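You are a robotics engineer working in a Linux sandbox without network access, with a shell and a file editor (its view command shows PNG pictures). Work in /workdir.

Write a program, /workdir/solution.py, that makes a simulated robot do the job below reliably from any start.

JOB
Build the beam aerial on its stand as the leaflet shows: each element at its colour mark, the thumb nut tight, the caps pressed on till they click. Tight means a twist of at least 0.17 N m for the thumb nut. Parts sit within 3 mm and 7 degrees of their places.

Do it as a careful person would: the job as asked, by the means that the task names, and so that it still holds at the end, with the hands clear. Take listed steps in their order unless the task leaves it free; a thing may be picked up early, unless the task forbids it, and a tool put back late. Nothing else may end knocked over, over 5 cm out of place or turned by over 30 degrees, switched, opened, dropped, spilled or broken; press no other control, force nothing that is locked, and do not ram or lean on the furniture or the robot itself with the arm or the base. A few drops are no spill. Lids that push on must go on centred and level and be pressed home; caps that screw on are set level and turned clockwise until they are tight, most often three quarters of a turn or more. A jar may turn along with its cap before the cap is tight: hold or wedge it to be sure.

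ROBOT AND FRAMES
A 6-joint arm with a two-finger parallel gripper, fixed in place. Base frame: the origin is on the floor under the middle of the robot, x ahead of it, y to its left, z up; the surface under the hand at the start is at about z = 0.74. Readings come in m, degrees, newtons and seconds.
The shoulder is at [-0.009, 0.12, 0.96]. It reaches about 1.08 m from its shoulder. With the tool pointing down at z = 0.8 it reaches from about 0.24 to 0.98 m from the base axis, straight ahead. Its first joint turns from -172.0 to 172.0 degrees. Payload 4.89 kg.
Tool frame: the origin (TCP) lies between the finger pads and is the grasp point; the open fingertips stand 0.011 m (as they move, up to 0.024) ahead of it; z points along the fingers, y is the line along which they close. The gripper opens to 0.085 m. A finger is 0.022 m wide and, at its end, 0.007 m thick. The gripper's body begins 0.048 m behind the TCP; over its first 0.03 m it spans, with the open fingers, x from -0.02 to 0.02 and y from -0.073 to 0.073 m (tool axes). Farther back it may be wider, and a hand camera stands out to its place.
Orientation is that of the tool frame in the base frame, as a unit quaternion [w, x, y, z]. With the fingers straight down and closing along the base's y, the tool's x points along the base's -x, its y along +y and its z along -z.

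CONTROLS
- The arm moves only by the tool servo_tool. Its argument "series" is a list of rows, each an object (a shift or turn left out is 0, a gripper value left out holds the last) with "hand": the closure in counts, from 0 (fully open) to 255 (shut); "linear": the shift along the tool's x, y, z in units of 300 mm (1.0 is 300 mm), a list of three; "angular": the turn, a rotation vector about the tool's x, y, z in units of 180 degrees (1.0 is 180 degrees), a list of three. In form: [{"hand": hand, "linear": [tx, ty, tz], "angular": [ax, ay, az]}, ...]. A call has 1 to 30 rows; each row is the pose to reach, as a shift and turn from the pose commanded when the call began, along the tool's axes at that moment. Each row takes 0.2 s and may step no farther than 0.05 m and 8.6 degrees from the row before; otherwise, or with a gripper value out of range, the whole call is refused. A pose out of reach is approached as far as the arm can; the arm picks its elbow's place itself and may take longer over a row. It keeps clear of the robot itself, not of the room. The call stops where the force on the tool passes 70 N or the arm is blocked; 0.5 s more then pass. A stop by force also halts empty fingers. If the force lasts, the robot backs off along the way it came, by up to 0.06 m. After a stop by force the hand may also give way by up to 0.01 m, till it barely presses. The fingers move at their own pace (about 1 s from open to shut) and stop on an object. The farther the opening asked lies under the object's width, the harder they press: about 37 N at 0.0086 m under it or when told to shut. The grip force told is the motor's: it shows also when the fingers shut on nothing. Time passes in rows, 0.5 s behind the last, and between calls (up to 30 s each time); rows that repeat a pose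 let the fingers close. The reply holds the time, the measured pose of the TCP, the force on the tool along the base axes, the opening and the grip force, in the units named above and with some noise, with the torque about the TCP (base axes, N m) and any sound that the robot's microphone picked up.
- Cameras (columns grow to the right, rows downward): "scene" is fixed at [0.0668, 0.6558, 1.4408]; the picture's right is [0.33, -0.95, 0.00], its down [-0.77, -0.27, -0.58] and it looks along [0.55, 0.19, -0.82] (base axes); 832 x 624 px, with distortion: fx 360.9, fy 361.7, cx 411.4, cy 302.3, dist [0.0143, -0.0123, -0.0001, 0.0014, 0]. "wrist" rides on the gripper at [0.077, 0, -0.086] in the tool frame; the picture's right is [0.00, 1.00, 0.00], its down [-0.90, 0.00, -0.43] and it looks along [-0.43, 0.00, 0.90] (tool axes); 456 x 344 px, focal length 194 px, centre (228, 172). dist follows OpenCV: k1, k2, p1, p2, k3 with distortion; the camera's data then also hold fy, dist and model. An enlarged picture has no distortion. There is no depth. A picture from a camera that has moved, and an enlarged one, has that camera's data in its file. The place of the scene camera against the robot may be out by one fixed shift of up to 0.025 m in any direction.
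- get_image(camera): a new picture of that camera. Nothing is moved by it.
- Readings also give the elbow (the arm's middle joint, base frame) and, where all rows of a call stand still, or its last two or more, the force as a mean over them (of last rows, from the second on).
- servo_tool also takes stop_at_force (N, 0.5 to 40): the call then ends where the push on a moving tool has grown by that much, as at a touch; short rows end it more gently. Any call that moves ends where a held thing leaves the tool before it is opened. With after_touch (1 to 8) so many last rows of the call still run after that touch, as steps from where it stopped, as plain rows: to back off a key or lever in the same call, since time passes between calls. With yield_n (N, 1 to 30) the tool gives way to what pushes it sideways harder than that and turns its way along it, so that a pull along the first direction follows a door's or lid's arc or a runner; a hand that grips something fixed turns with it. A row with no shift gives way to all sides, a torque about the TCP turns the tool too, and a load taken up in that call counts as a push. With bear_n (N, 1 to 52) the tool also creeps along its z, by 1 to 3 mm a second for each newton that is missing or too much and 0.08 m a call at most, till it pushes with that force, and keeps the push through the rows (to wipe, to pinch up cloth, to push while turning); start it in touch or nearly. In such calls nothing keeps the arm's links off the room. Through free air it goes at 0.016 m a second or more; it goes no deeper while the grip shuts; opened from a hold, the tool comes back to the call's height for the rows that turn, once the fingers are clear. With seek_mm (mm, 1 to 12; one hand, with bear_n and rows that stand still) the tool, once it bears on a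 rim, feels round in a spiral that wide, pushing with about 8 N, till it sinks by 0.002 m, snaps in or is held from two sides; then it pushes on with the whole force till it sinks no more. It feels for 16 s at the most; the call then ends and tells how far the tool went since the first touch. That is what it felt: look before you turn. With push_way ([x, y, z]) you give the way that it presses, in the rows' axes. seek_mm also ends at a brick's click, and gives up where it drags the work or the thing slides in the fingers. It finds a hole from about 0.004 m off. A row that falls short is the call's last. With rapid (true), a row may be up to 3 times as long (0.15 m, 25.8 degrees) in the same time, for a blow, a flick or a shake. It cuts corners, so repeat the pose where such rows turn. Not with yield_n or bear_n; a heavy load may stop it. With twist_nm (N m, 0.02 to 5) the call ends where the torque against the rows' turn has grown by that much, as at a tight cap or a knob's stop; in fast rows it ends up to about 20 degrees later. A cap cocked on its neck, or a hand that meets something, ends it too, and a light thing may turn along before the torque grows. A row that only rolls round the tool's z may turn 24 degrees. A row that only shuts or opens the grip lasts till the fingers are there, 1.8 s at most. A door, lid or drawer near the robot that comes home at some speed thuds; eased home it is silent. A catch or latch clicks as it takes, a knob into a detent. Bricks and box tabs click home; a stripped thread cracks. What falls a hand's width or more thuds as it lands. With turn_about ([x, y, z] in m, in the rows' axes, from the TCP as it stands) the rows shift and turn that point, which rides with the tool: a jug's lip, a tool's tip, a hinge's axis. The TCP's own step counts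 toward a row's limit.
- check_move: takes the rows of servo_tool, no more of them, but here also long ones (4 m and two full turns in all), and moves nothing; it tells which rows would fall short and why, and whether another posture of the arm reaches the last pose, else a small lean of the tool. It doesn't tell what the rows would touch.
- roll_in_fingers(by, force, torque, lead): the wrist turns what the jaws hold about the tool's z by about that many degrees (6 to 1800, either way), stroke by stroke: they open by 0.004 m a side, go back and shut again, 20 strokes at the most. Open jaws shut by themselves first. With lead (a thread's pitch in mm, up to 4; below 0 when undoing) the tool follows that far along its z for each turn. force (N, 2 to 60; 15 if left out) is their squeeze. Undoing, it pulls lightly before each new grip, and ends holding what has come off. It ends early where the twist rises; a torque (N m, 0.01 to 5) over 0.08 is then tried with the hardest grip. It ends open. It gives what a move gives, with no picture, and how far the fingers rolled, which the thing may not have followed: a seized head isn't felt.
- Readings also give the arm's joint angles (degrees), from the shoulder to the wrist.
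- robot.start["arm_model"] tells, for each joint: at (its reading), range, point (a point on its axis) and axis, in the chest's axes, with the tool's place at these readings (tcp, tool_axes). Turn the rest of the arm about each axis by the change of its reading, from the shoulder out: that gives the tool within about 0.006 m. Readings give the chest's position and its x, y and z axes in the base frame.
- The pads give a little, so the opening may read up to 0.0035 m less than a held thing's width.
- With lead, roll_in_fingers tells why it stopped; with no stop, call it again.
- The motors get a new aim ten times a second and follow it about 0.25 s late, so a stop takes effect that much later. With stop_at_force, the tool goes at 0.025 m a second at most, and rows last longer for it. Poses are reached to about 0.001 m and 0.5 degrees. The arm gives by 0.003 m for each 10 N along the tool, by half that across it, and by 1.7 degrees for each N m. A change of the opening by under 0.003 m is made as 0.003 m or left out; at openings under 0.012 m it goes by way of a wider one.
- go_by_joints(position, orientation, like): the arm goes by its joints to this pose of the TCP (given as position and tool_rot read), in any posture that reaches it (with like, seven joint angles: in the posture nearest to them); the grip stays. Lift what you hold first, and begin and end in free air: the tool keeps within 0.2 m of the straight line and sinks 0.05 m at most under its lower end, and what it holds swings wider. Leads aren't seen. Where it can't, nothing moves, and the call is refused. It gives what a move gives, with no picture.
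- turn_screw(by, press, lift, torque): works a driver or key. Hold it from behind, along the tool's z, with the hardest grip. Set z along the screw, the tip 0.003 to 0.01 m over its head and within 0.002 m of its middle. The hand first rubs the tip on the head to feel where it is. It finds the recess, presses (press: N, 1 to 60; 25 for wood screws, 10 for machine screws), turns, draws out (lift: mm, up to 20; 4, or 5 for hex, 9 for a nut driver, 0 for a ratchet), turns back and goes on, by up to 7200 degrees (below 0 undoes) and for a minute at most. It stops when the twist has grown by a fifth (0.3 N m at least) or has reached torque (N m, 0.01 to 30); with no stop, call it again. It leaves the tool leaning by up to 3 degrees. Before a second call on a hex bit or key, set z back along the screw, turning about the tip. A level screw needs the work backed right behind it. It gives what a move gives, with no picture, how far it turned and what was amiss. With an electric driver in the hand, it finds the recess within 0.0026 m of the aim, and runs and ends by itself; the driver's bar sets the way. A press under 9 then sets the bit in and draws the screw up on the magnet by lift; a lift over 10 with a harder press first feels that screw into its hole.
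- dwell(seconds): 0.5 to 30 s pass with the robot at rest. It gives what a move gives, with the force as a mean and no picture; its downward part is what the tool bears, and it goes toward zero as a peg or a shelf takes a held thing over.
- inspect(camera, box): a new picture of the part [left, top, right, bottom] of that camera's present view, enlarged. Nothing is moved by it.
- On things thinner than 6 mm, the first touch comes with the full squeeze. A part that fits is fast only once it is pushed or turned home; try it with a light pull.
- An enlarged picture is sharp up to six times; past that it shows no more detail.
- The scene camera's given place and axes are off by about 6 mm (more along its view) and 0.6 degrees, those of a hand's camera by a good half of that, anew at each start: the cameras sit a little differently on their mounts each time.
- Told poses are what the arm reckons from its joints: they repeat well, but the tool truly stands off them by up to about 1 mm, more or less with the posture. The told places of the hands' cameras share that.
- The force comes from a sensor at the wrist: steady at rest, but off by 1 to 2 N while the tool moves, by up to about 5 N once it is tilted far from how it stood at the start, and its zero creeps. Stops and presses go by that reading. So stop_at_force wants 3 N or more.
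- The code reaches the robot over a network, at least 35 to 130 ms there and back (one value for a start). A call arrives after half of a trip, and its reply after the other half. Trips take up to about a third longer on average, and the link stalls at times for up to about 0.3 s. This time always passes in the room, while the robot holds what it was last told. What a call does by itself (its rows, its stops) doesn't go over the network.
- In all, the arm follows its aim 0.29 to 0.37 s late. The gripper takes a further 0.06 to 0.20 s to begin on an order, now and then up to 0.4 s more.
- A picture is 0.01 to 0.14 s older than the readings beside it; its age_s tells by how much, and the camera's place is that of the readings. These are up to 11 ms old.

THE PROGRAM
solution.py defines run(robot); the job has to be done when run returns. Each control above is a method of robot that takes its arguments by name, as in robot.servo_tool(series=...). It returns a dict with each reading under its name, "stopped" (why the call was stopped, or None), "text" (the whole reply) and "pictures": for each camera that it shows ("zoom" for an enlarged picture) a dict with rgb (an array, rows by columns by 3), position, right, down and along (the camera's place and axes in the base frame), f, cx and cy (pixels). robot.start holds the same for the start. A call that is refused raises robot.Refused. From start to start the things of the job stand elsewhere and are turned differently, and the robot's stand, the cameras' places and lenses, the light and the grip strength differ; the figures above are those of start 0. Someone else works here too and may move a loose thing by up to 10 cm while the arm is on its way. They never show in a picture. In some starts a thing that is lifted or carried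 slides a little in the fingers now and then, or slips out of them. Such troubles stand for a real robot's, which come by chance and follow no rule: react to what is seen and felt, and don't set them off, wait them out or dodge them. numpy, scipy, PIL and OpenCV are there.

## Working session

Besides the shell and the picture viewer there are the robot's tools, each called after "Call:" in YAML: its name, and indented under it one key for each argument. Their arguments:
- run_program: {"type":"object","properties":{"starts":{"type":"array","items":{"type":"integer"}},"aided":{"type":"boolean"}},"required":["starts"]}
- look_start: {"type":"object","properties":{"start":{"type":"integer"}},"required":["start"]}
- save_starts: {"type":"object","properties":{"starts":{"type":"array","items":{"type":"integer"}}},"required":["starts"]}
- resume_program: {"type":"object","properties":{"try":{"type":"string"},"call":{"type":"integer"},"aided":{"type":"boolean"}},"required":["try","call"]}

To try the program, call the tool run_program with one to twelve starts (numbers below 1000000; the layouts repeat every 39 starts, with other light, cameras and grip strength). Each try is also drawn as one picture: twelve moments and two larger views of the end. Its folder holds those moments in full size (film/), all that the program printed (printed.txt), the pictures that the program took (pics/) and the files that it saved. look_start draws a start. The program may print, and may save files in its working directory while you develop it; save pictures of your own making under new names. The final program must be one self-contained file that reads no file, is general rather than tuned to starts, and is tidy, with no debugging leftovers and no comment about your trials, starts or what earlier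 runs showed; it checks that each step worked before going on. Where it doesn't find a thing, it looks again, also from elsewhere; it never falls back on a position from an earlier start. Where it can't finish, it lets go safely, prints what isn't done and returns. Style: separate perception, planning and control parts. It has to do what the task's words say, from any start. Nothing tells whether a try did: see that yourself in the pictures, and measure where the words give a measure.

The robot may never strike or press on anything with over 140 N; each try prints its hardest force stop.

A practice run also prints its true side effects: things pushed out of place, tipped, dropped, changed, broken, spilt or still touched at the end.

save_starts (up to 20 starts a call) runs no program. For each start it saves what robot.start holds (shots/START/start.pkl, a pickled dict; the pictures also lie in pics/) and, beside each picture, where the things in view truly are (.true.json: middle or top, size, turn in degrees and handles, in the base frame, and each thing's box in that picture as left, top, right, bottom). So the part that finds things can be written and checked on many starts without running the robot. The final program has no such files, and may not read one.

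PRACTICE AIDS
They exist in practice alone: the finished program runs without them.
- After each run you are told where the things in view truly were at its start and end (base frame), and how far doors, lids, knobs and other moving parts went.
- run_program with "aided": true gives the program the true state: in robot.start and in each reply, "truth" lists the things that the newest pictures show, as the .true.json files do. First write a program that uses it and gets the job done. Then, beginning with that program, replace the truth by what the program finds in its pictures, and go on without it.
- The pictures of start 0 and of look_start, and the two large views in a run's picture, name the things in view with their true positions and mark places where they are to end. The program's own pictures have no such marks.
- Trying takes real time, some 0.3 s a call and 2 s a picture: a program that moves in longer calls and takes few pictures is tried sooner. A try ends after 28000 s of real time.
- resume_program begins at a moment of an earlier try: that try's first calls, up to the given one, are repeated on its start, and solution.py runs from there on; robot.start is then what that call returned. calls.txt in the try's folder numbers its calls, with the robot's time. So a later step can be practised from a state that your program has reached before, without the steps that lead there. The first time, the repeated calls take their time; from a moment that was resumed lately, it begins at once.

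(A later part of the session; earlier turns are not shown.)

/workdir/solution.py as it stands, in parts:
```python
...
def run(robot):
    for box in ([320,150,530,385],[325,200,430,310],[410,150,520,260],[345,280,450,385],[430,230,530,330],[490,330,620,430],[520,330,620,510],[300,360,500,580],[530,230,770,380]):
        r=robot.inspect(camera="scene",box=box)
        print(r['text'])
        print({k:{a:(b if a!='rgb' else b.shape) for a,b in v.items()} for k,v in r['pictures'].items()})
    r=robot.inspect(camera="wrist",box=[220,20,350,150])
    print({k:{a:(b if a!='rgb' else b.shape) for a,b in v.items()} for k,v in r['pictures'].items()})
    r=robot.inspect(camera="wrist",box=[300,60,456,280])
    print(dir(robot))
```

View /workdir/runs/003_start0/pics/001_zoom.png

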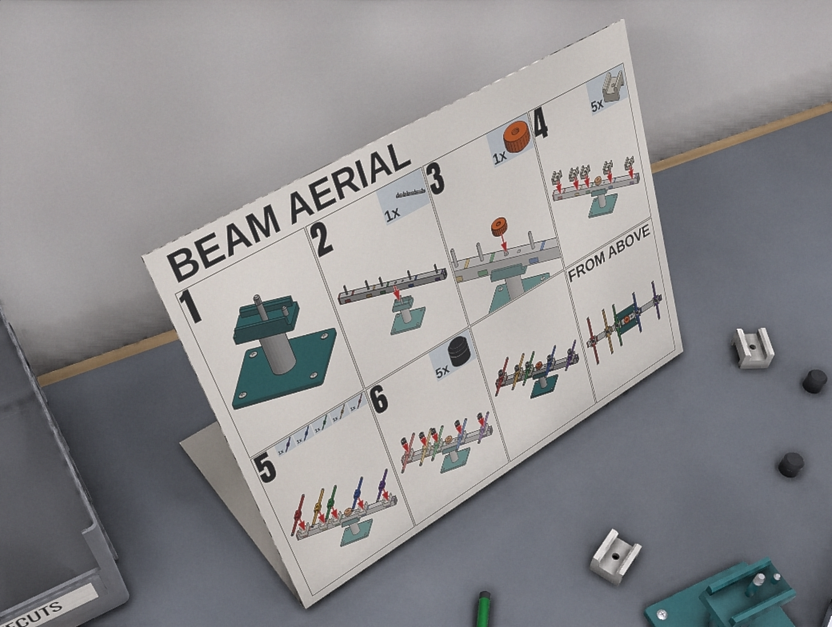

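View /workdir/runs/003_start0/pics/006_zoom.png

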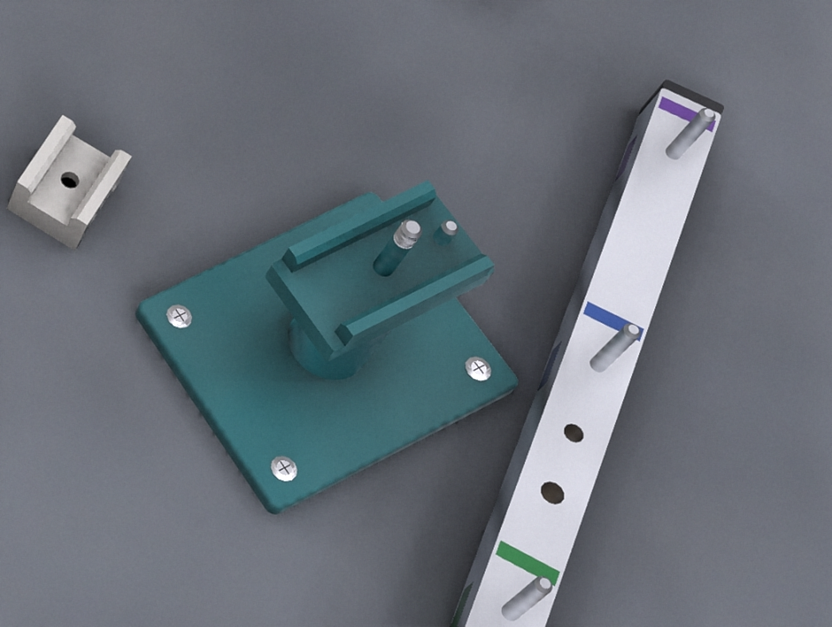

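View /workdir/runs/003_start0/film.png

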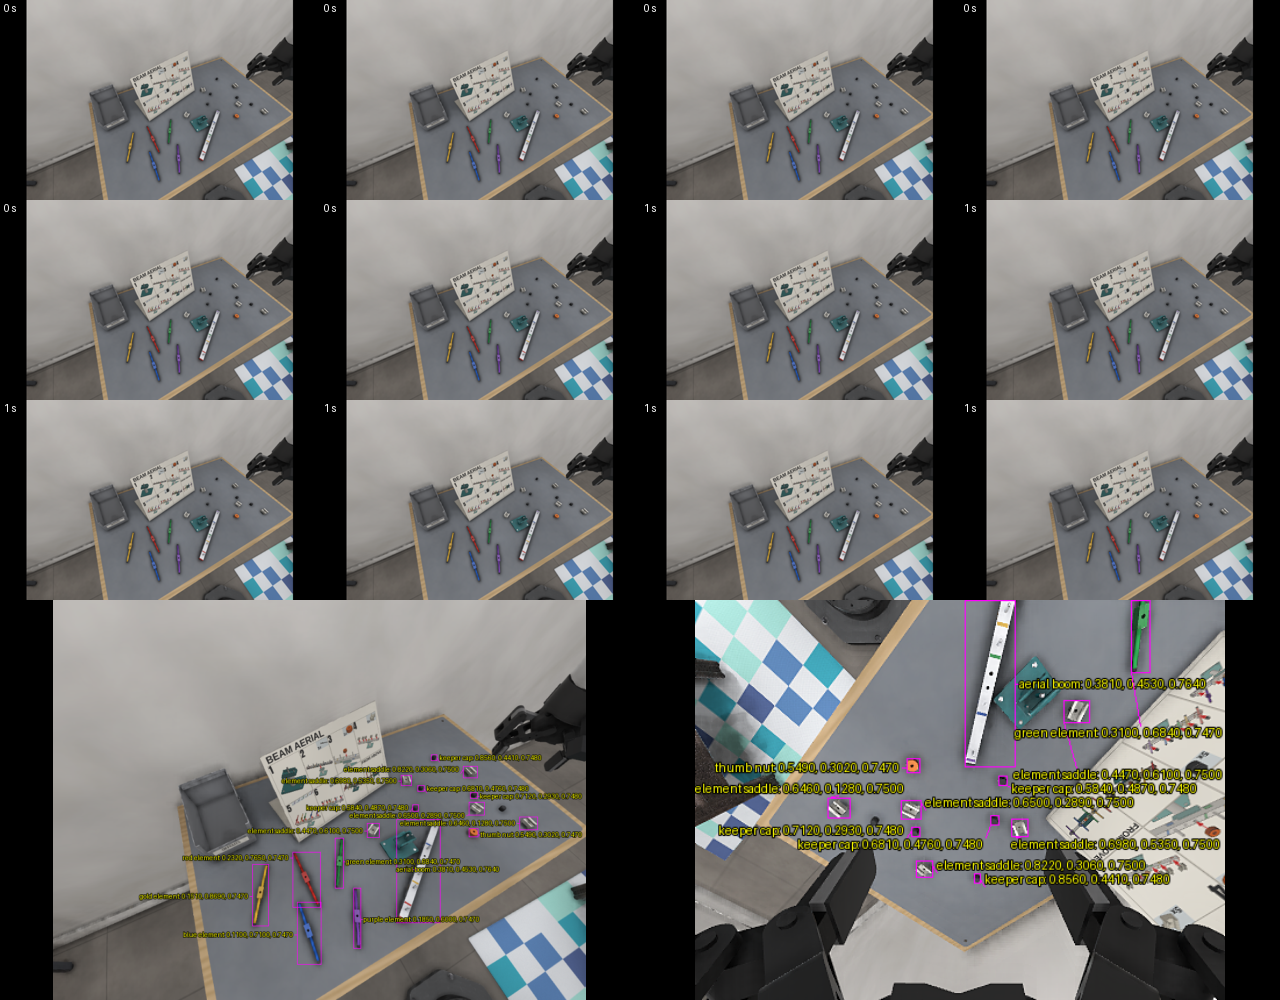

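View /workdir/runs/003_start0/pics/002_zoom.png

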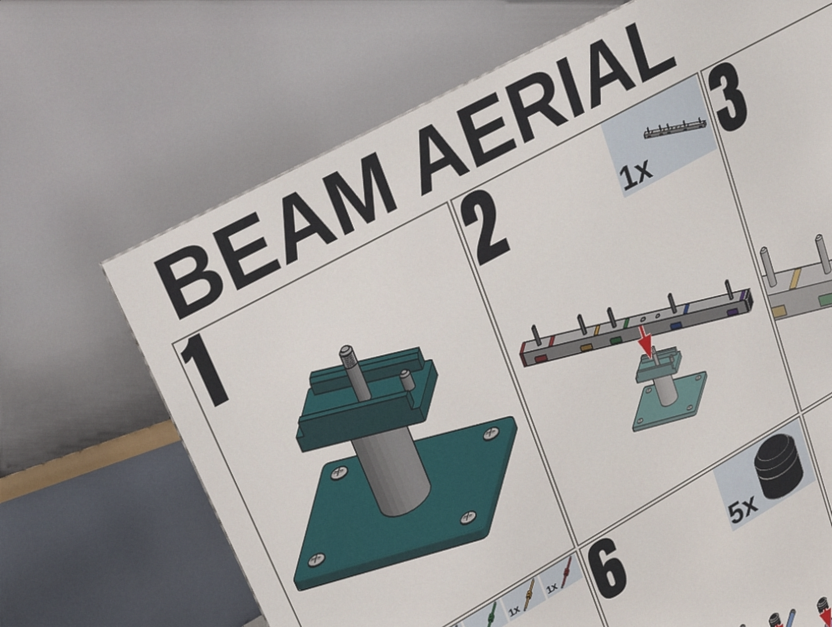

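View /workdir/runs/003_start0/pics/003_zoom.png

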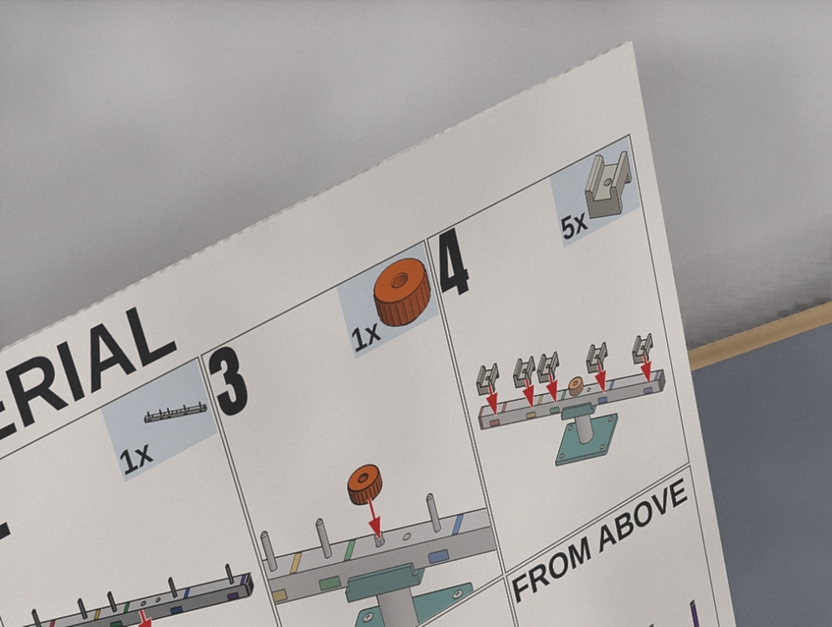

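View /workdir/runs/003_start0/pics/005_zoom.png

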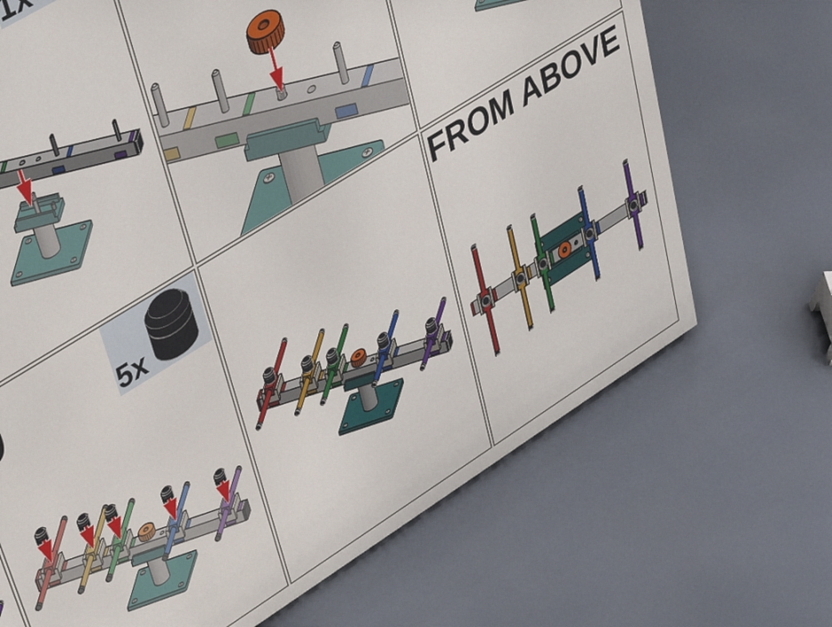

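View /workdir/runs/003_start0/pics/008_zoom.png

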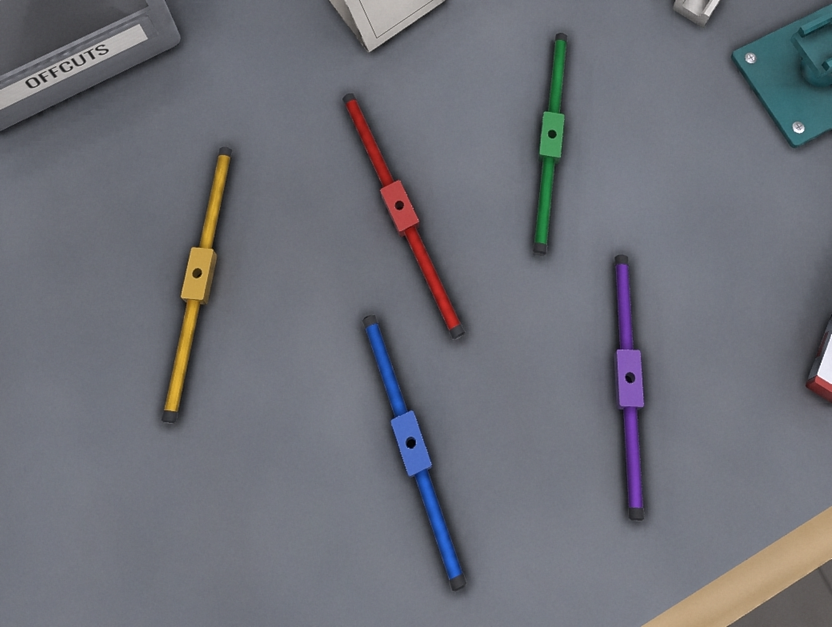

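View /workdir/runs/003_start0/pics/009_zoom.png

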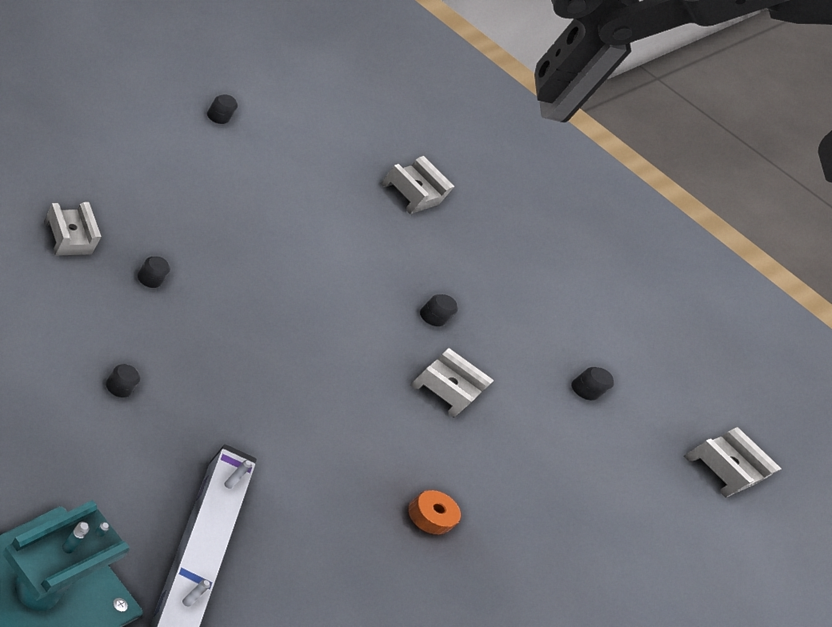

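```bash
cd /workdir; mkdir -p w; cat > w/mont.py <<'EOF'
import pickle,numpy as np,cv2
for k in range(0,40,8):
    ims=[]
    for s in range(k,k+8):
        d=pickle.load(open(f'shots/{s}/start.pkl','rb'))
        im=d['pictures']['scene']['rgb'][:,:,::-1].copy()
        im=cv2.resize(im,(624,468),interpolation=cv2.INTER_AREA)
        cv2.putText(im,str(s),(5,25),0,0.9,(0,0,255),2)
        ims.append(im)
    ims.append(np.zeros_like(im))
    cv2.imwrite(f'w/m{k}.png',np.vstack([np.hstack(ims[i:i+3]) for i in (0,3,6)]))
import json
for s in range(40):
    d=pickle.load(open(f'shots/{s}/start.pkl','rb'))
    sc=d['pictures']['scene'];w=d['pictures']['wrist']
    print(s,d['position'],d['tool_rot'],d['joint angles'],d['chest position'],sc['position'],sc['along'],sc['f'],sc['rgb'].shape,w['f'],w['rgb'].shape,w['position']-d['position'],w['along'])
EOF
python3 w/mont.py
```

```text
0 [0.4887, 0.3997, 1.1154] [0.0, 0.0, 1.0, 0.0] [29.8, 10.8, 0.0, 82.1, 92.9, 90.0, 29.8] [0.0, 0.0001, 0.96] [0.0668 0.6558 1.4408] [ 0.5462  0.188  -0.8163] 360.9 (624, 832, 3) 193.9 (344, 456, 3) [-0.0781  0.0011  0.0854] [ 0.4287  0.     -0.9034]
1 [0.5357, 0.0653, 1.0351] [-0.001, 0.0, 1.0, 0.0] [-8.4, -2.1, 0.0, 108.0, 105.9, 90.0, -8.4] [-0.0001, 0.0001, 0.9599] [ 0.0733 -0.4958  1.2862] [ 0.7546  0.1342 -0.6424] 434.8 (624, 832, 3) 193.9 (344, 456, 3) [-0.0748  0.0003  0.0854] [ 0.4311 -0.0018 -0.9023]
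2 [0.5484, 0.0966, 1.0208] [-0.001, -0.001, 1.0, 0.0] [-4.4, 1.0, 0.0, 107.1, 108.0, 90.0, -4.5] [-0.0, -0.0001, 0.96] [0.2263 0.6402 1.4374] [ 0.2033 -0.3179 -0.9261] 317.8 (624, 832, 3) 193.9 (344, 456, 3) [-0.0754 -0.0019  0.0855] [ 4.301e-01 -4.000e-04 -9.027e-01]
3 [0.5608, 0.0003, 1.1118] [0.0, 0.0, 1.0, 0.0] [-15.5, -1.1, 0.0, 95.7, 94.6, 90.0, -15.5] [0.0001, -0.0, 0.9599] [ 0.4117 -0.6226  1.2978] [ 0.3785  0.8867 -0.2655] 350.8 (624, 832, 3) 193.9 (344, 456, 3) [-0.0762 -0.0022  0.0853] [ 0.4311 -0.0017 -0.9023]
4 [0.5727, 0.1933, 1.0186] [-0.001, 0.0, 1.0, 0.0] [6.5, 7.9, 0.0, 100.0, 107.8, 90.0, 6.5] [0.0001, 0.0, 0.96] [ 0.415  -0.4769  1.2921] [ 0.4863  0.7492 -0.4496] 344.8 (624, 832, 3) 193.9 (344, 456, 3) [-0.0755  0.0005  0.0855] [ 0.4281  0.0016 -0.9038]
5 [0.6311, -0.0009, 1.0607] [0.0, 0.0, 1.0, 0.0] [-13.7, 9.5, 0.0, 91.7, 101.3, 90.0, -13.7] [-0.0001, 0.0001, 0.9601] [0.0575 0.6561 1.2767] [ 0.2423  0.1987 -0.9496] 317.8 (624, 832, 3) 193.9 (344, 456, 3) [-0.076   0.001   0.0854] [ 4.298e-01  6.000e-04 -9.029e-01]
6 [0.2017, 0.4167, 1.0704] [-0.001, 0.0, 1.0, 0.0] [53.5, -9.0, 0.0, 108.9, 99.8, 90.0, 53.5] [-0.0, 0.0001, 0.9599] [0.3993 0.646  1.4355] [-0.0222 -0.1315 -0.9911] 348.3 (624, 832, 3) 193.9 (344, 456, 3) [-0.0766  0.0018  0.0854] [ 0.4298 -0.0017 -0.9029]
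7 [0.3159, 0.5051, 1.0522] [0.001, -0.001, 1.0, 0.0] [49.5, 9.2, 0.0, 93.4, 102.6, 90.1, 49.4] [-0.0, -0.0, 0.9599] [ 0.2312 -0.6261  1.2901] [ 0.3616  0.7756 -0.5173] 352.5 (624, 832, 3) 193.9 (344, 456, 3) [-0.0766 -0.0014  0.0855] [ 4.313e-01  7.000e-04 -9.021e-01]
8 [0.5546, 0.0787, 1.0208] [-0.001, -0.001, 1.0, 0.0] [-6.5, 1.4, 0.0, 106.7, 108.1, 90.0, -6.6] [-0.0001, -0.0001, 0.9602] [0.2234 0.4936 1.436 ] [ 0.1126 -0.2074 -0.9717] 317.8 (624, 832, 3) 193.9 (344, 456, 3) [-0.0778 -0.001   0.0859] [ 4.294e-01  8.000e-04 -9.031e-01]
9 [-0.045, 0.4589, 1.0505] [0.0, 0.0, 1.0, -0.001] [86.3, -4.0, 0.0, 107.5, 103.4, 90.0, 86.4] [-0.0, 0.0, 0.96] [ 0.3958 -0.6237  1.4505] [-0.1347  0.8534 -0.5036] 423.3 (624, 832, 3) 193.9 (344, 456, 3) [-0.0754  0.0003  0.0858] [ 0.4298 -0.0012 -0.903 ]
10 [0.4877, 0.1067, 1.1221] [0.001, 0.0, 1.0, 0.0] [-3.7, -9.8, 0.0, 101.9, 92.2, 90.0, -3.7] [-0.0, -0.0001, 0.9599] [ 0.2148 -0.4759  1.4474] [-0.1702  0.7798 -0.6024] 369.2 (624, 832, 3) 193.9 (344, 456, 3) [-0.0755  0.0003  0.0856] [ 4.320e-01  5.000e-04 -9.019e-01]
11 [0.5025, 0.1133, 1.0833] [0.0, 0.0, 1.0, 0.0] [-2.7, -6.9, 0.0, 105.2, 98.3, 90.0, -2.7] [0.0, 0.0001, 0.96] [ 0.2131 -0.6263  1.4475] [-0.223   0.7684 -0.5998] 435.5 (624, 832, 3) 193.9 (344, 456, 3) [-0.078   0.0012  0.0859] [ 4.299e-01  1.000e-04 -9.029e-01]
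12 [0.3056, 0.5211, 1.051] [0.0, -0.001, 1.0, -0.001] [51.3, 10.5, 0.0, 91.9, 102.4, 90.1, 51.2] [0.0002, -0.0002, 0.9601] [ 0.4033 -0.4754  1.2877] [ 0.1063  0.7979 -0.5933] 374.8 (624, 832, 3) 193.9 (344, 456, 3) [-0.0764 -0.0021  0.0853] [ 4.312e-01  1.000e-04 -9.023e-01]
13 [0.1378, 0.5928, 1.0802] [0.0, 0.0, 1.0, 0.0] [69.6, 12.8, 0.0, 84.9, 97.7, 90.0, 69.5] [-0.0, 0.0, 0.9601] [0.3985 0.4986 1.4352] [-0.0474 -0.0446 -0.9979] 424.0 (624, 832, 3) 193.9 (344, 456, 3) [-0.0758  0.0018  0.0851] [ 4.315e-01 -8.000e-04 -9.021e-01]
14 [0.2586, 0.5894, 1.0617] [0.0, 0.0, 1.0, 0.0] [58.9, 16.5, 0.0, 82.9, 99.4, 90.0, 59.0] [0.0001, -0.0001, 0.96] [ 0.0632 -0.625   1.4535] [ 0.4266  0.8098 -0.4028] 414.7 (624, 832, 3) 193.9 (344, 456, 3) [-0.0768  0.0022  0.0853] [ 4.296e-01  7.000e-04 -9.030e-01]
15 [0.2861, 0.4028, 1.0348] [0.0, 0.0, 1.0, 0.0] [43.8, -4.7, 0.0, 110.5, 105.8, 90.0, 43.8] [-0.0001, 0.0001, 0.9599] [ 0.4074 -0.4708  1.2996] [ 0.2393  0.9482 -0.2088] 434.1 (624, 832, 3) 193.9 (344, 456, 3) [-0.0758  0.0009  0.0857] [ 4.295e-01  2.000e-04 -9.030e-01]
16 [0.4935, 0.3894, 1.0706] [0.0, 0.001, 1.0, 0.0] [28.6, 10.9, 0.0, 88.6, 99.5, 90.0, 28.8] [0.0001, 0.0, 0.9601] [ 0.2234 -0.6234  1.2907] [ 0.1086  0.8627 -0.4939] 436.2 (624, 832, 3) 193.9 (344, 456, 3) [-0.0767  0.0019  0.0854] [ 0.4312 -0.0018 -0.9023]
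17 [0.2637, 0.5809, 1.0874] [0.0, 0.0, 1.0, 0.0] [58.1, 15.1, 0.0, 80.8, 96.0, 90.0, 58.1] [-0.0002, -0.0001, 0.96] [ 0.4095 -0.6244  1.4517] [ 0.3097  0.8293 -0.4651] 359.9 (624, 832, 3) 193.9 (344, 456, 3) [-0.0771 -0.0018  0.0853] [ 4.304e-01 -9.000e-04 -9.026e-01]
18 [0.0195, 0.5919, 1.0725] [0.001, 0.0, 1.0, 0.0] [80.9, 12.3, 0.0, 86.6, 98.9, 90.1, 80.8] [0.0001, 0.0, 0.9599] [ 0.3906 -0.4745  1.4514] [-0.3051  0.8266 -0.473 ] 404.5 (624, 832, 3) 193.9 (344, 456, 3) [-0.0779  0.0011  0.0856] [ 0.4321  0.0013 -0.9019]
19 [0.1056, 0.5379, 1.0821] [0.0, 0.0, 1.0, 0.0] [70.8, 4.8, 0.0, 93.9, 98.7, 90.0, 70.8] [0.0, 0.0, 0.96] [ 0.407  -0.4749  1.2895] [ 0.227   0.8153 -0.5327] 351.3 (624, 832, 3) 193.9 (344, 456, 3) [-0.0779 -0.0014  0.0854] [ 0.431   0.     -0.9024]
20 [0.3129, 0.2979, 1.0414] [0.0, 0.0, 1.0, 0.002] [29.5, -15.8, 0.0, 118.4, 102.7, 89.8, 29.5] [-0.0, -0.0, 0.96] [ 0.3953 -0.6205  1.2983] [-0.1532  0.9558 -0.251 ] 377.1 (624, 832, 3) 193.9 (344, 456, 3) [-0.0771  0.0012  0.0858] [ 0.4286  0.0019 -0.9035]
21 [0.5016, 0.3103, 1.0765] [0.0, 0.0, 1.0, 0.0] [20.7, 4.9, 0.0, 94.7, 99.6, 90.0, 20.7] [-0.0001, 0.0, 0.9599] [ 0.4158 -0.4798  1.2888] [ 0.5122  0.6551 -0.5554] 340.8 (624, 832, 3) 193.9 (344, 456, 3) [-0.0748 -0.0006  0.0855] [ 0.431   0.0028 -0.9024]
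22 [0.4912, 0.1119, 1.0969] [0.0, 0.0, 1.0, 0.0] [-3.0, -8.8, 0.0, 104.8, 96.0, 90.0, -3.0] [0.0001, -0.0001, 0.9601] [0.2284 0.6396 1.4381] [ 0.2747 -0.3347 -0.9014] 317.8 (624, 832, 3) 193.9 (344, 456, 3) [-0.0766 -0.0017  0.0854] [ 4.295e-01  1.000e-04 -9.031e-01]
23 [0.4735, 0.0931, 1.1098] [0.0, 0.0, 1.0, 0.0] [-5.7, -12.1, 0.0, 105.6, 93.4, 90.0, -5.7] [-0.0001, 0.0, 0.96] [0.0637 0.4933 1.4392] [ 0.4421 -0.2186 -0.8699] 317.8 (624, 832, 3) 193.9 (344, 456, 3) [-0.078   0.0014  0.0856] [ 4.299e-01 -5.000e-04 -9.029e-01]
24 [0.4803, 0.3281, 1.0405] [-0.001, -0.001, 1.0, 0.001] [23.3, 5.0, 0.0, 99.8, 104.8, 89.9, 23.2] [0.0001, -0.0001, 0.96] [0.2326 0.6482 1.2779] [ 0.4098 -0.057  -0.9104] 317.8 (624, 832, 3) 193.9 (344, 456, 3) [-0.0752  0.0008  0.0857] [ 0.429   0.0028 -0.9033]
25 [0.5322, 0.3077, 1.0667] [0.0, 0.001, 1.0, 0.0] [19.3, 8.4, 0.0, 92.1, 100.5, 90.0, 19.5] [-0.0001, 0.0001, 0.9601] [0.0641 0.5079 1.4397] [ 0.4545  0.256  -0.8532] 403.6 (624, 832, 3) 193.9 (344, 456, 3) [-0.0757  0.0017  0.0854] [ 4.310e-01 -3.000e-04 -9.024e-01]
26 [0.0803, 0.5105, 1.0258] [0.0, 0.001, 1.0, -0.001] [72.5, 2.6, 0.0, 104.8, 107.3, 90.0, 72.6] [0.0001, -0.0001, 0.9601] [0.3985 0.6417 1.4363] [-0.0472 -0.2693 -0.9619] 370.1 (624, 832, 3) 193.9 (344, 456, 3) [-0.0781  0.0008  0.0856] [ 4.295e-01 -6.000e-04 -9.031e-01]
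27 [0.6241, 0.0262, 1.0346] [0.0, 0.0, 1.0, 0.0] [-11.1, 9.5, 0.0, 95.7, 105.2, 90.0, -11.1] [-0.0002, -0.0, 0.96] [0.2198 0.6472 1.2753] [-0.0072 -0.0884 -0.9961] 317.8 (624, 832, 3) 193.9 (344, 456, 3) [-0.0761 -0.002   0.0854] [ 4.293e-01 -7.000e-04 -9.031e-01]
28 [0.118, 0.5196, 1.1011] [0.0, -0.001, 1.0, -0.001] [68.8, 2.1, 0.0, 93.9, 95.9, 90.0, 68.7] [-0.0, -0.0, 0.96] [0.3934 0.6448 1.4363] [-0.2131 -0.169  -0.9623] 339.1 (624, 832, 3) 193.9 (344, 456, 3) [-0.0757 -0.0014  0.0858] [ 0.4296 -0.0023 -0.903 ]
29 [0.2142, 0.5544, 1.1245] [0.0, 0.0, 1.0, -0.001] [61.0, 9.2, 0.0, 82.6, 91.8, 90.0, 61.1] [-0.0001, -0.0002, 0.9598] [ 0.0627 -0.4759  1.2915] [ 0.4099  0.7806 -0.4718] 431.0 (624, 832, 3) 193.9 (344, 456, 3) [-0.0747 -0.0003  0.0855] [ 0.4302 -0.0011 -0.9027]
30 [0.5606, -0.0001, 1.0927] [0.0, -0.001, 1.0, 0.0] [-15.5, -0.8, 0.0, 98.2, 97.3, 90.0, -15.6] [0.0, 0.0001, 0.96] [0.0683 0.5016 1.2812] [ 0.5933  0.0519 -0.8033] 317.8 (624, 832, 3) 193.9 (344, 456, 3) [-0.0756 -0.0008  0.0858] [ 0.4289  0.0011 -0.9033]
31 [0.5376, 0.1592, 1.0663] [0.0, 0.001, 1.0, 0.002] [2.9, 0.1, 0.0, 101.2, 101.2, 89.8, 3.0] [-0.0001, -0.0001, 0.96] [ 0.2323 -0.4768  1.2897] [ 0.3973  0.7514 -0.5269] 339.2 (624, 832, 3) 193.9 (344, 456, 3) [-0.0747  0.0006  0.0855] [ 4.293e-01  8.000e-04 -9.032e-01]
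32 [0.3592, 0.2443, 1.0489] [0.0, 0.0, 1.0, 0.0] [18.9, -16.8, 0.0, 118.0, 101.2, 90.0, 18.9] [-0.0001, 0.0001, 0.9599] [0.0634 0.6472 1.2784] [ 0.4369 -0.0927 -0.8947] 317.8 (624, 832, 3) 193.9 (344, 456, 3) [-0.0779 -0.0014  0.0854] [ 4.312e-01  4.000e-04 -9.022e-01]
33 [0.6262, -0.0267, 1.0563] [0.0, 0.0, 1.0, 0.001] [-16.4, 9.1, 0.0, 92.8, 101.9, 89.9, -16.4] [-0.0001, -0.0001, 0.9599] [0.0644 0.6476 1.4388] [ 0.4639 -0.0789 -0.8824] 327.5 (624, 832, 3) 193.9 (344, 456, 3) [-0.0773  0.0017  0.0841] [ 4.294e-01  1.000e-04 -9.031e-01]
34 [0.473, 0.3309, 1.0604] [-0.001, 0.001, 1.0, 0.001] [24.0, 3.8, 0.0, 98.2, 102.0, 89.9, 24.0] [-0.0, -0.0001, 0.9601] [ 0.0509 -0.4696  1.3006] [ 0.0313  0.9842 -0.1743] 359.7 (624, 832, 3) 193.9 (344, 456, 3) [-0.0779  0.0014  0.0853] [ 4.289e-01  7.000e-04 -9.033e-01]
35 [0.5441, 0.3242, 1.0677] [0.001, -0.001, 1.0, 0.0] [20.5, 11.0, 0.0, 89.0, 100.0, 90.0, 20.5] [-0.0001, -0.0, 0.9602] [0.0628 0.5095 1.4395] [ 0.4131  0.3073 -0.8573] 348.5 (624, 832, 3) 193.9 (344, 456, 3) [-0.0747  0.      0.0851] [ 0.4315  0.0011 -0.9021]
36 [0.521, 0.3512, 1.1205] [0.0, 0.002, 1.0, 0.0] [23.9, 9.8, 0.0, 82.6, 92.4, 90.0, 24.1] [-0.0, 0.0, 0.96] [ 0.4126 -0.4783  1.4481] [ 0.4097  0.703  -0.5814] 343.1 (624, 832, 3) 193.9 (344, 456, 3) [-0.0751  0.0005  0.0854] [ 0.4288 -0.0012 -0.9034]
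37 [0.0266, 0.4618, 1.0929] [-0.001, 0.001, 1.0, 0.0] [77.3, -6.2, 0.0, 103.2, 96.9, 89.9, 77.4] [0.0, -0.0, 0.9599] [0.0608 0.6436 1.4378] [ 0.3491 -0.2077 -0.9138] 437.6 (624, 832, 3) 193.9 (344, 456, 3) [-0.0767  0.0024  0.0855] [ 0.4279  0.0014 -0.9038]
38 [0.093, 0.5937, 1.0788] [0.0, 0.0, 1.0, 0.0] [73.8, 12.4, 0.0, 85.6, 98.0, 90.0, 73.8] [0.0, -0.0001, 0.96] [ 0.396  -0.4742  1.2895] [-0.1276  0.8361 -0.5335] 445.6 (624, 832, 3) 193.9 (344, 456, 3) [-0.0753 -0.0005  0.0854] [ 4.302e-01 -5.000e-04 -9.028e-01]
39 [0.5383, 0.1589, 1.0979] [0.0, 0.0, 1.0, 0.0] [2.9, -0.5, 0.0, 97.1, 96.6, 90.0, 2.9] [-0.0, 0.0001, 0.9601] [0.0658 0.6475 1.4396] [ 0.5111 -0.0803 -0.8558] 354.8 (624, 832, 3) 193.9 (344, 456, 3) [-0.0753  0.0018  0.0852] [ 4.301e-01  2.000e-04 -9.028e-01]
```

View /workdir/w/m0.png

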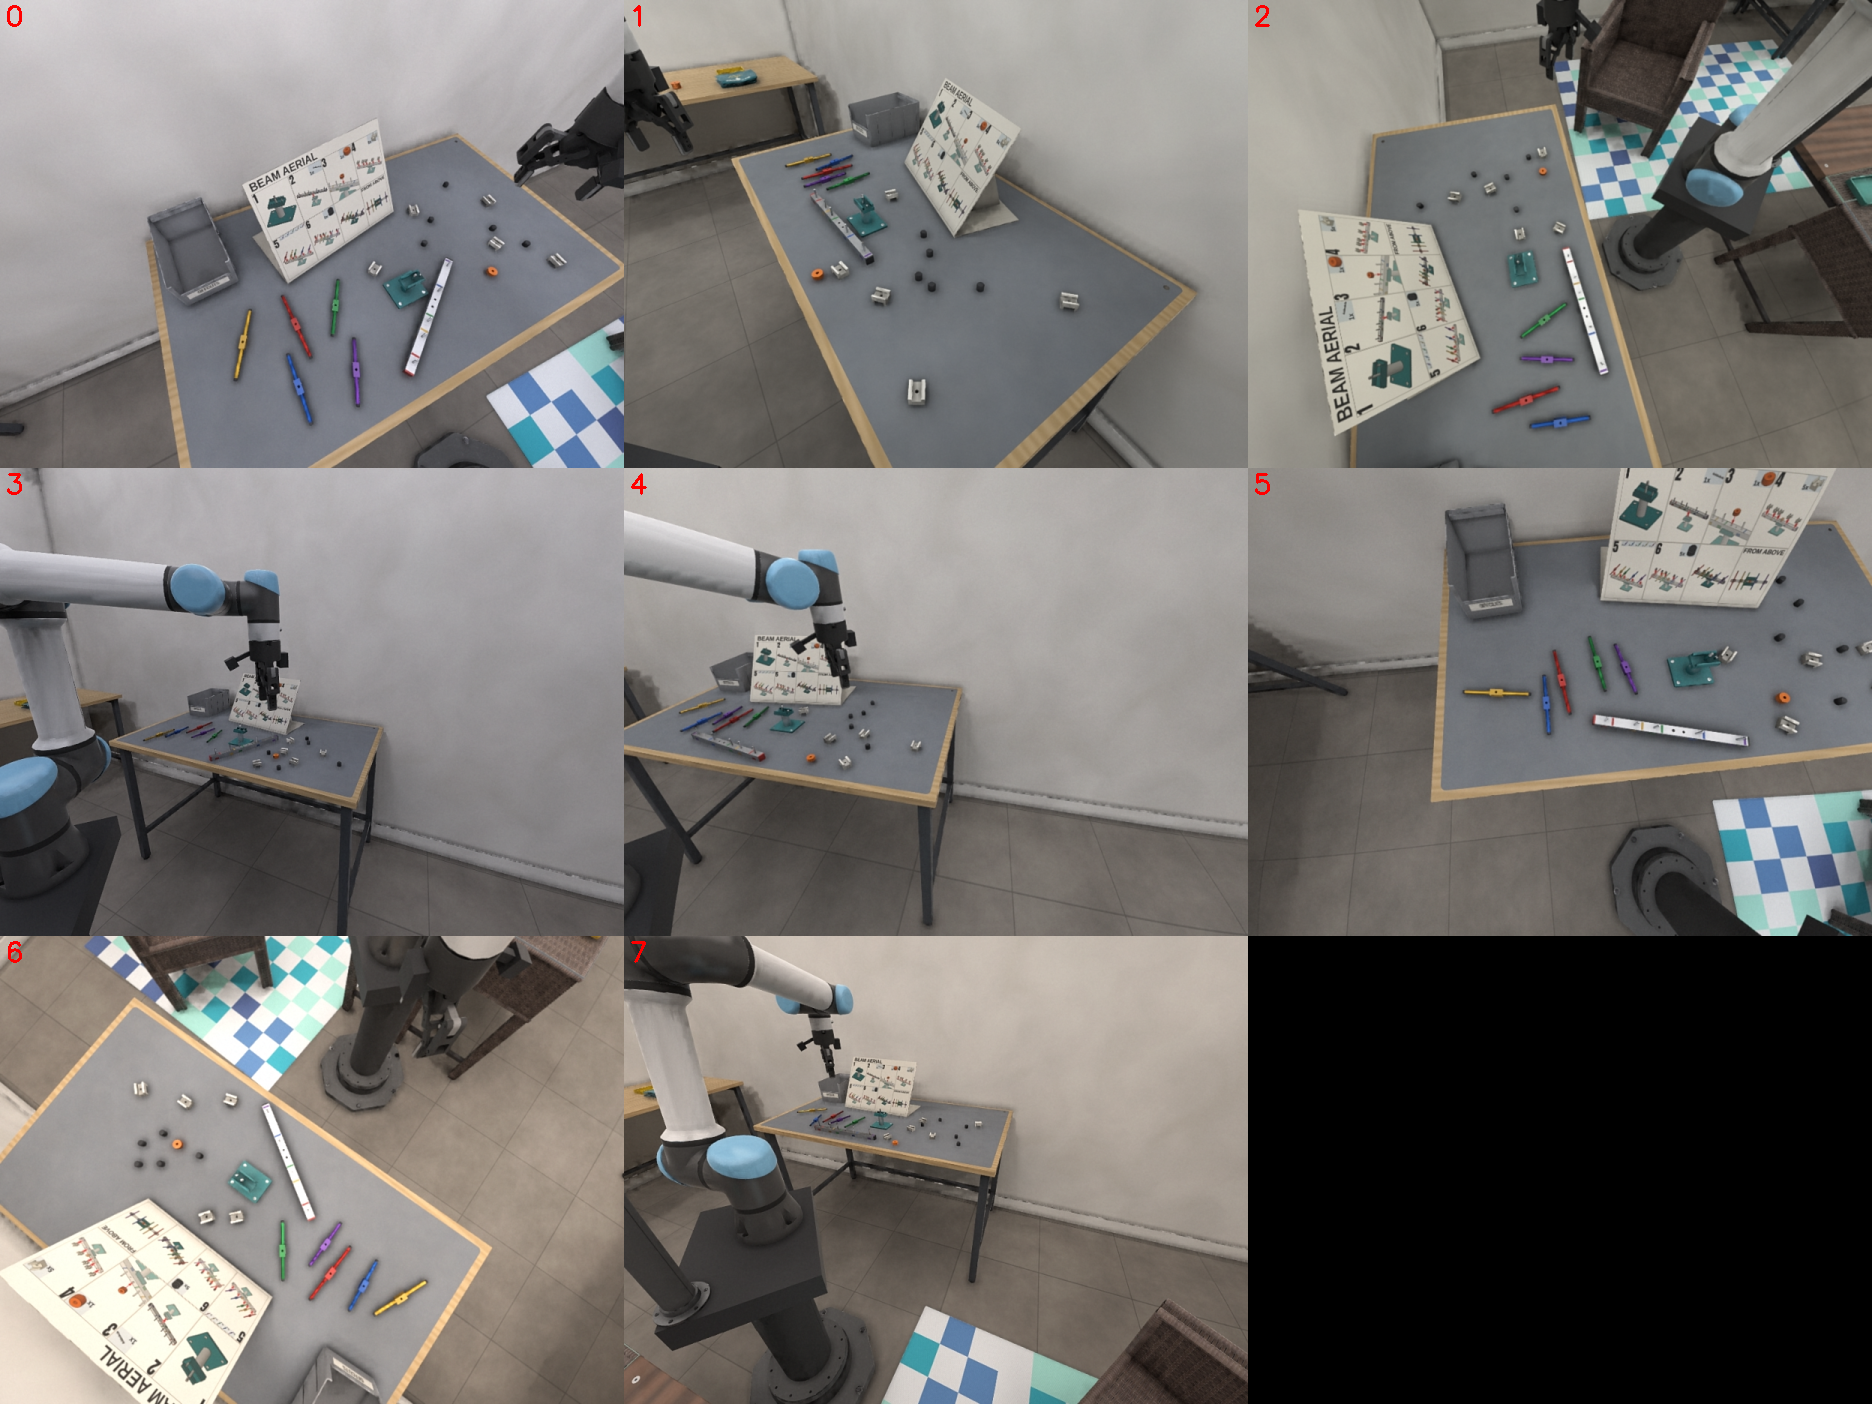

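```bash
cd /workdir; cat > w/lay.py <<'EOF'
import pickle,numpy as np,cv2,json,glob
from collections import Counter
tiles=[]
allth={}
for s in range(40):
    th={}
    for f in glob.glob(f'shots/{s}/pics/*.true.json'):
        for t in json.load(open(f))['things']:
            th[(t['name'],tuple(t['centre']))]=t
    allth[s]=list(th.values())
    c=Counter(t['name'] for t in th.values())
    print(s,len(th),{k:v for k,v in c.items() if 'element' not in k or 'saddle' in k}, [ (t['name'],t['size'],t['tilt']) for t in th.values() if t['tilt']!=0])
    im=np.full((300,300,3),255,np.uint8)
    P=lambda x,y:(int(190-y*180),int(230-x*200*0.9))
    cv2.circle(im,P(0.06,0),5,(0,0,0),-1)
    for r in (0.3,0.6,0.9): cv2.circle(im,P(0.06,0),int(r*180),(200,200,200),1)
    for t in th.values():
        x,y,_=t['centre'];a=np.radians(t['yaw']);sx,sy,_=t['size']
        R=np.array([[np.cos(a),-np.sin(a)],[np.sin(a),np.cos(a)]])
        pts=np.array([P(*(R@[i*sx/2,j*sy/2]+[x,y])) for i,j in((1,1),(1,-1),(-1,-1),(-1,1))])
        col={'r':(0,0,255),'go':(0,180,220),'gr':(0,160,0),'bl':(255,0,0),'pu':(200,0,160),'th':(0,120,255),'ke':(0,0,0),'el':(150,150,150),'ae':(100,100,100),'re':(0,0,255)}.get(t['name'][:2],(255,255,0))
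        cv2.fillPoly(im,[pts],col)
    cv2.putText(im,str(s),(5,25),0,0.7,(0,0,255),2)
    tiles.append(im)
cv2.imwrite('w/lay.png',np.vstack([np.hstack(tiles[i:i+7]) for i in range(0,35,7)]))
pickle.dump(allth,open('w/allth.pkl','wb'))
sz={}
for s in allth:
    for t in allth[s]: sz.setdefault(t['name'],Counter())[tuple(t['size'])+tuple(t['foot_top_z'])]+=1
for k,v in sz.items(): print(k,v)
rs=[np.hypot(t['centre'][0]-0.06,t['centre'][1]) for s in allth for t in allth[s]]
print(min(rs),max(rs))
EOF
python3 w/lay.py
```

```text
0 16 {'aerial boom': 1, 'element saddle': 5, 'thumb nut': 1, 'keeper cap': 4} []
1 16 {'aerial boom': 1, 'element saddle': 5, 'thumb nut': 1, 'keeper cap': 4} []
2 16 {'aerial boom': 1, 'element saddle': 5, 'thumb nut': 1, 'keeper cap': 4} []
3 16 {'aerial boom': 1, 'element saddle': 5, 'thumb nut': 1, 'keeper cap': 4} []
4 16 {'aerial boom': 1, 'element saddle': 5, 'thumb nut': 1, 'keeper cap': 4} []
5 16 {'aerial boom': 1, 'element saddle': 5, 'thumb nut': 1, 'keeper cap': 4} []
6 16 {'aerial boom': 1, 'element saddle': 5, 'thumb nut': 1, 'keeper cap': 4} []
7 16 {'aerial boom': 1, 'element saddle': 5, 'thumb nut': 1, 'keeper cap': 4} []
8 16 {'aerial boom': 1, 'element saddle': 5, 'thumb nut': 1, 'keeper cap': 4} []
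9 16 {'aerial boom': 1, 'element saddle': 5, 'thumb nut': 1, 'keeper cap': 4} []
10 16 {'aerial boom': 1, 'element saddle': 5, 'thumb nut': 1, 'keeper cap': 4} []
11 16 {'aerial boom': 1, 'element saddle': 5, 'thumb nut': 1, 'keeper cap': 4} []
12 16 {'aerial boom': 1, 'element saddle': 5, 'thumb nut': 1, 'keeper cap': 4} []
13 16 {'aerial boom': 1, 'element saddle': 5, 'thumb nut': 1, 'keeper cap': 4} []
14 16 {'aerial boom': 1, 'element saddle': 5, 'thumb nut': 1, 'keeper cap': 4} []
15 16 {'aerial boom': 1, 'element saddle': 5, 'thumb nut': 1, 'keeper cap': 4} []
16 16 {'aerial boom': 1, 'element saddle': 5, 'thumb nut': 1, 'keeper cap': 4} []
17 16 {'aerial boom': 1, 'element saddle': 5, 'thumb nut': 1, 'keeper cap': 4} []
18 16 {'aerial boom': 1, 'element saddle': 5, 'thumb nut': 1, 'keeper cap': 4} []
19 16 {'aerial boom': 1, 'element saddle': 5, 'thumb nut': 1, 'keeper cap': 4} []
20 16 {'aerial boom': 1, 'element saddle': 5, 'thumb nut': 1, 'keeper cap': 4} []
21 16 {'aerial boom': 1, 'element saddle': 5, 'thumb nut': 1, 'keeper cap': 4} []
22 16 {'aerial boom': 1, 'element saddle': 5, 'thumb nut': 1, 'keeper cap': 4} []
23 16 {'aerial boom': 1, 'element saddle': 5, 'thumb nut': 1, 'keeper cap': 4} []
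24 16 {'aerial boom': 1, 'element saddle': 5, 'thumb nut': 1, 'keeper cap': 4} []
25 16 {'aerial boom': 1, 'element saddle': 5, 'thumb nut': 1, 'keeper cap': 4} []
26 16 {'aerial boom': 1, 'element saddle': 5, 'thumb nut': 1, 'keeper cap': 4} []
27 16 {'aerial boom': 1, 'element saddle': 5, 'thumb nut': 1, 'keeper cap': 4} []
28 16 {'aerial boom': 1, 'element saddle': 5, 'thumb nut': 1, 'keeper cap': 4} []
29 16 {'aerial boom': 1, 'element saddle': 5, 'thumb nut': 1, 'keeper cap': 4} []
30 16 {'aerial boom': 1, 'element saddle': 5, 'thumb nut': 1, 'keeper cap': 4} []
31 16 {'aerial boom': 1, 'element saddle': 5, 'thumb nut': 1, 'keeper cap': 4} []
32 16 {'aerial boom': 1, 'element saddle': 5, 'thumb nut': 1, 'keeper cap': 4} []
33 16 {'aerial boom': 1, 'element saddle': 5, 'thumb nut': 1, 'keeper cap': 4} []
34 16 {'aerial boom': 1, 'element saddle': 5, 'thumb nut': 1, 'keeper cap': 4} []
35 16 {'aerial boom': 1, 'element saddle': 5, 'thumb nut': 1, 'keeper cap': 4} []
36 16 {'aerial boom': 1, 'element saddle': 5, 'thumb nut': 1, 'keeper cap': 4} []
37 16 {'aerial boom': 1, 'element saddle': 5, 'thumb nut': 1, 'keeper cap': 4} []
38 16 {'aerial boom': 1, 'element saddle': 5, 'thumb nut': 1, 'keeper cap': 4} []
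39 16 {'aerial boom': 1, 'element saddle': 5, 'thumb nut': 1, 'keeper cap': 4} []
aerial boom Counter({(0.338, 0.02, 0.048, 0.74, 0.788): 40})
element saddle Counter({(0.026, 0.031, 0.02, 0.74, 0.76): 200})
red element Counter({(0.014, 0.172, 0.014, 0.74, 0.754): 40})
gold element Counter({(0.014, 0.163, 0.014, 0.74, 0.754): 40})
green element Counter({(0.014, 0.153, 0.014, 0.74, 0.754): 40})
blue element Counter({(0.014, 0.147, 0.014, 0.74, 0.754): 40})
purple element Counter({(0.014, 0.141, 0.014, 0.74, 0.754): 40})
thumb nut Counter({(0.023, 0.023, 0.015, 0.74, 0.755): 40})
keeper cap Counter({(0.017, 0.017, 0.017, 0.74, 0.757): 160})
0.4537884969895116 1.049229240919257
```

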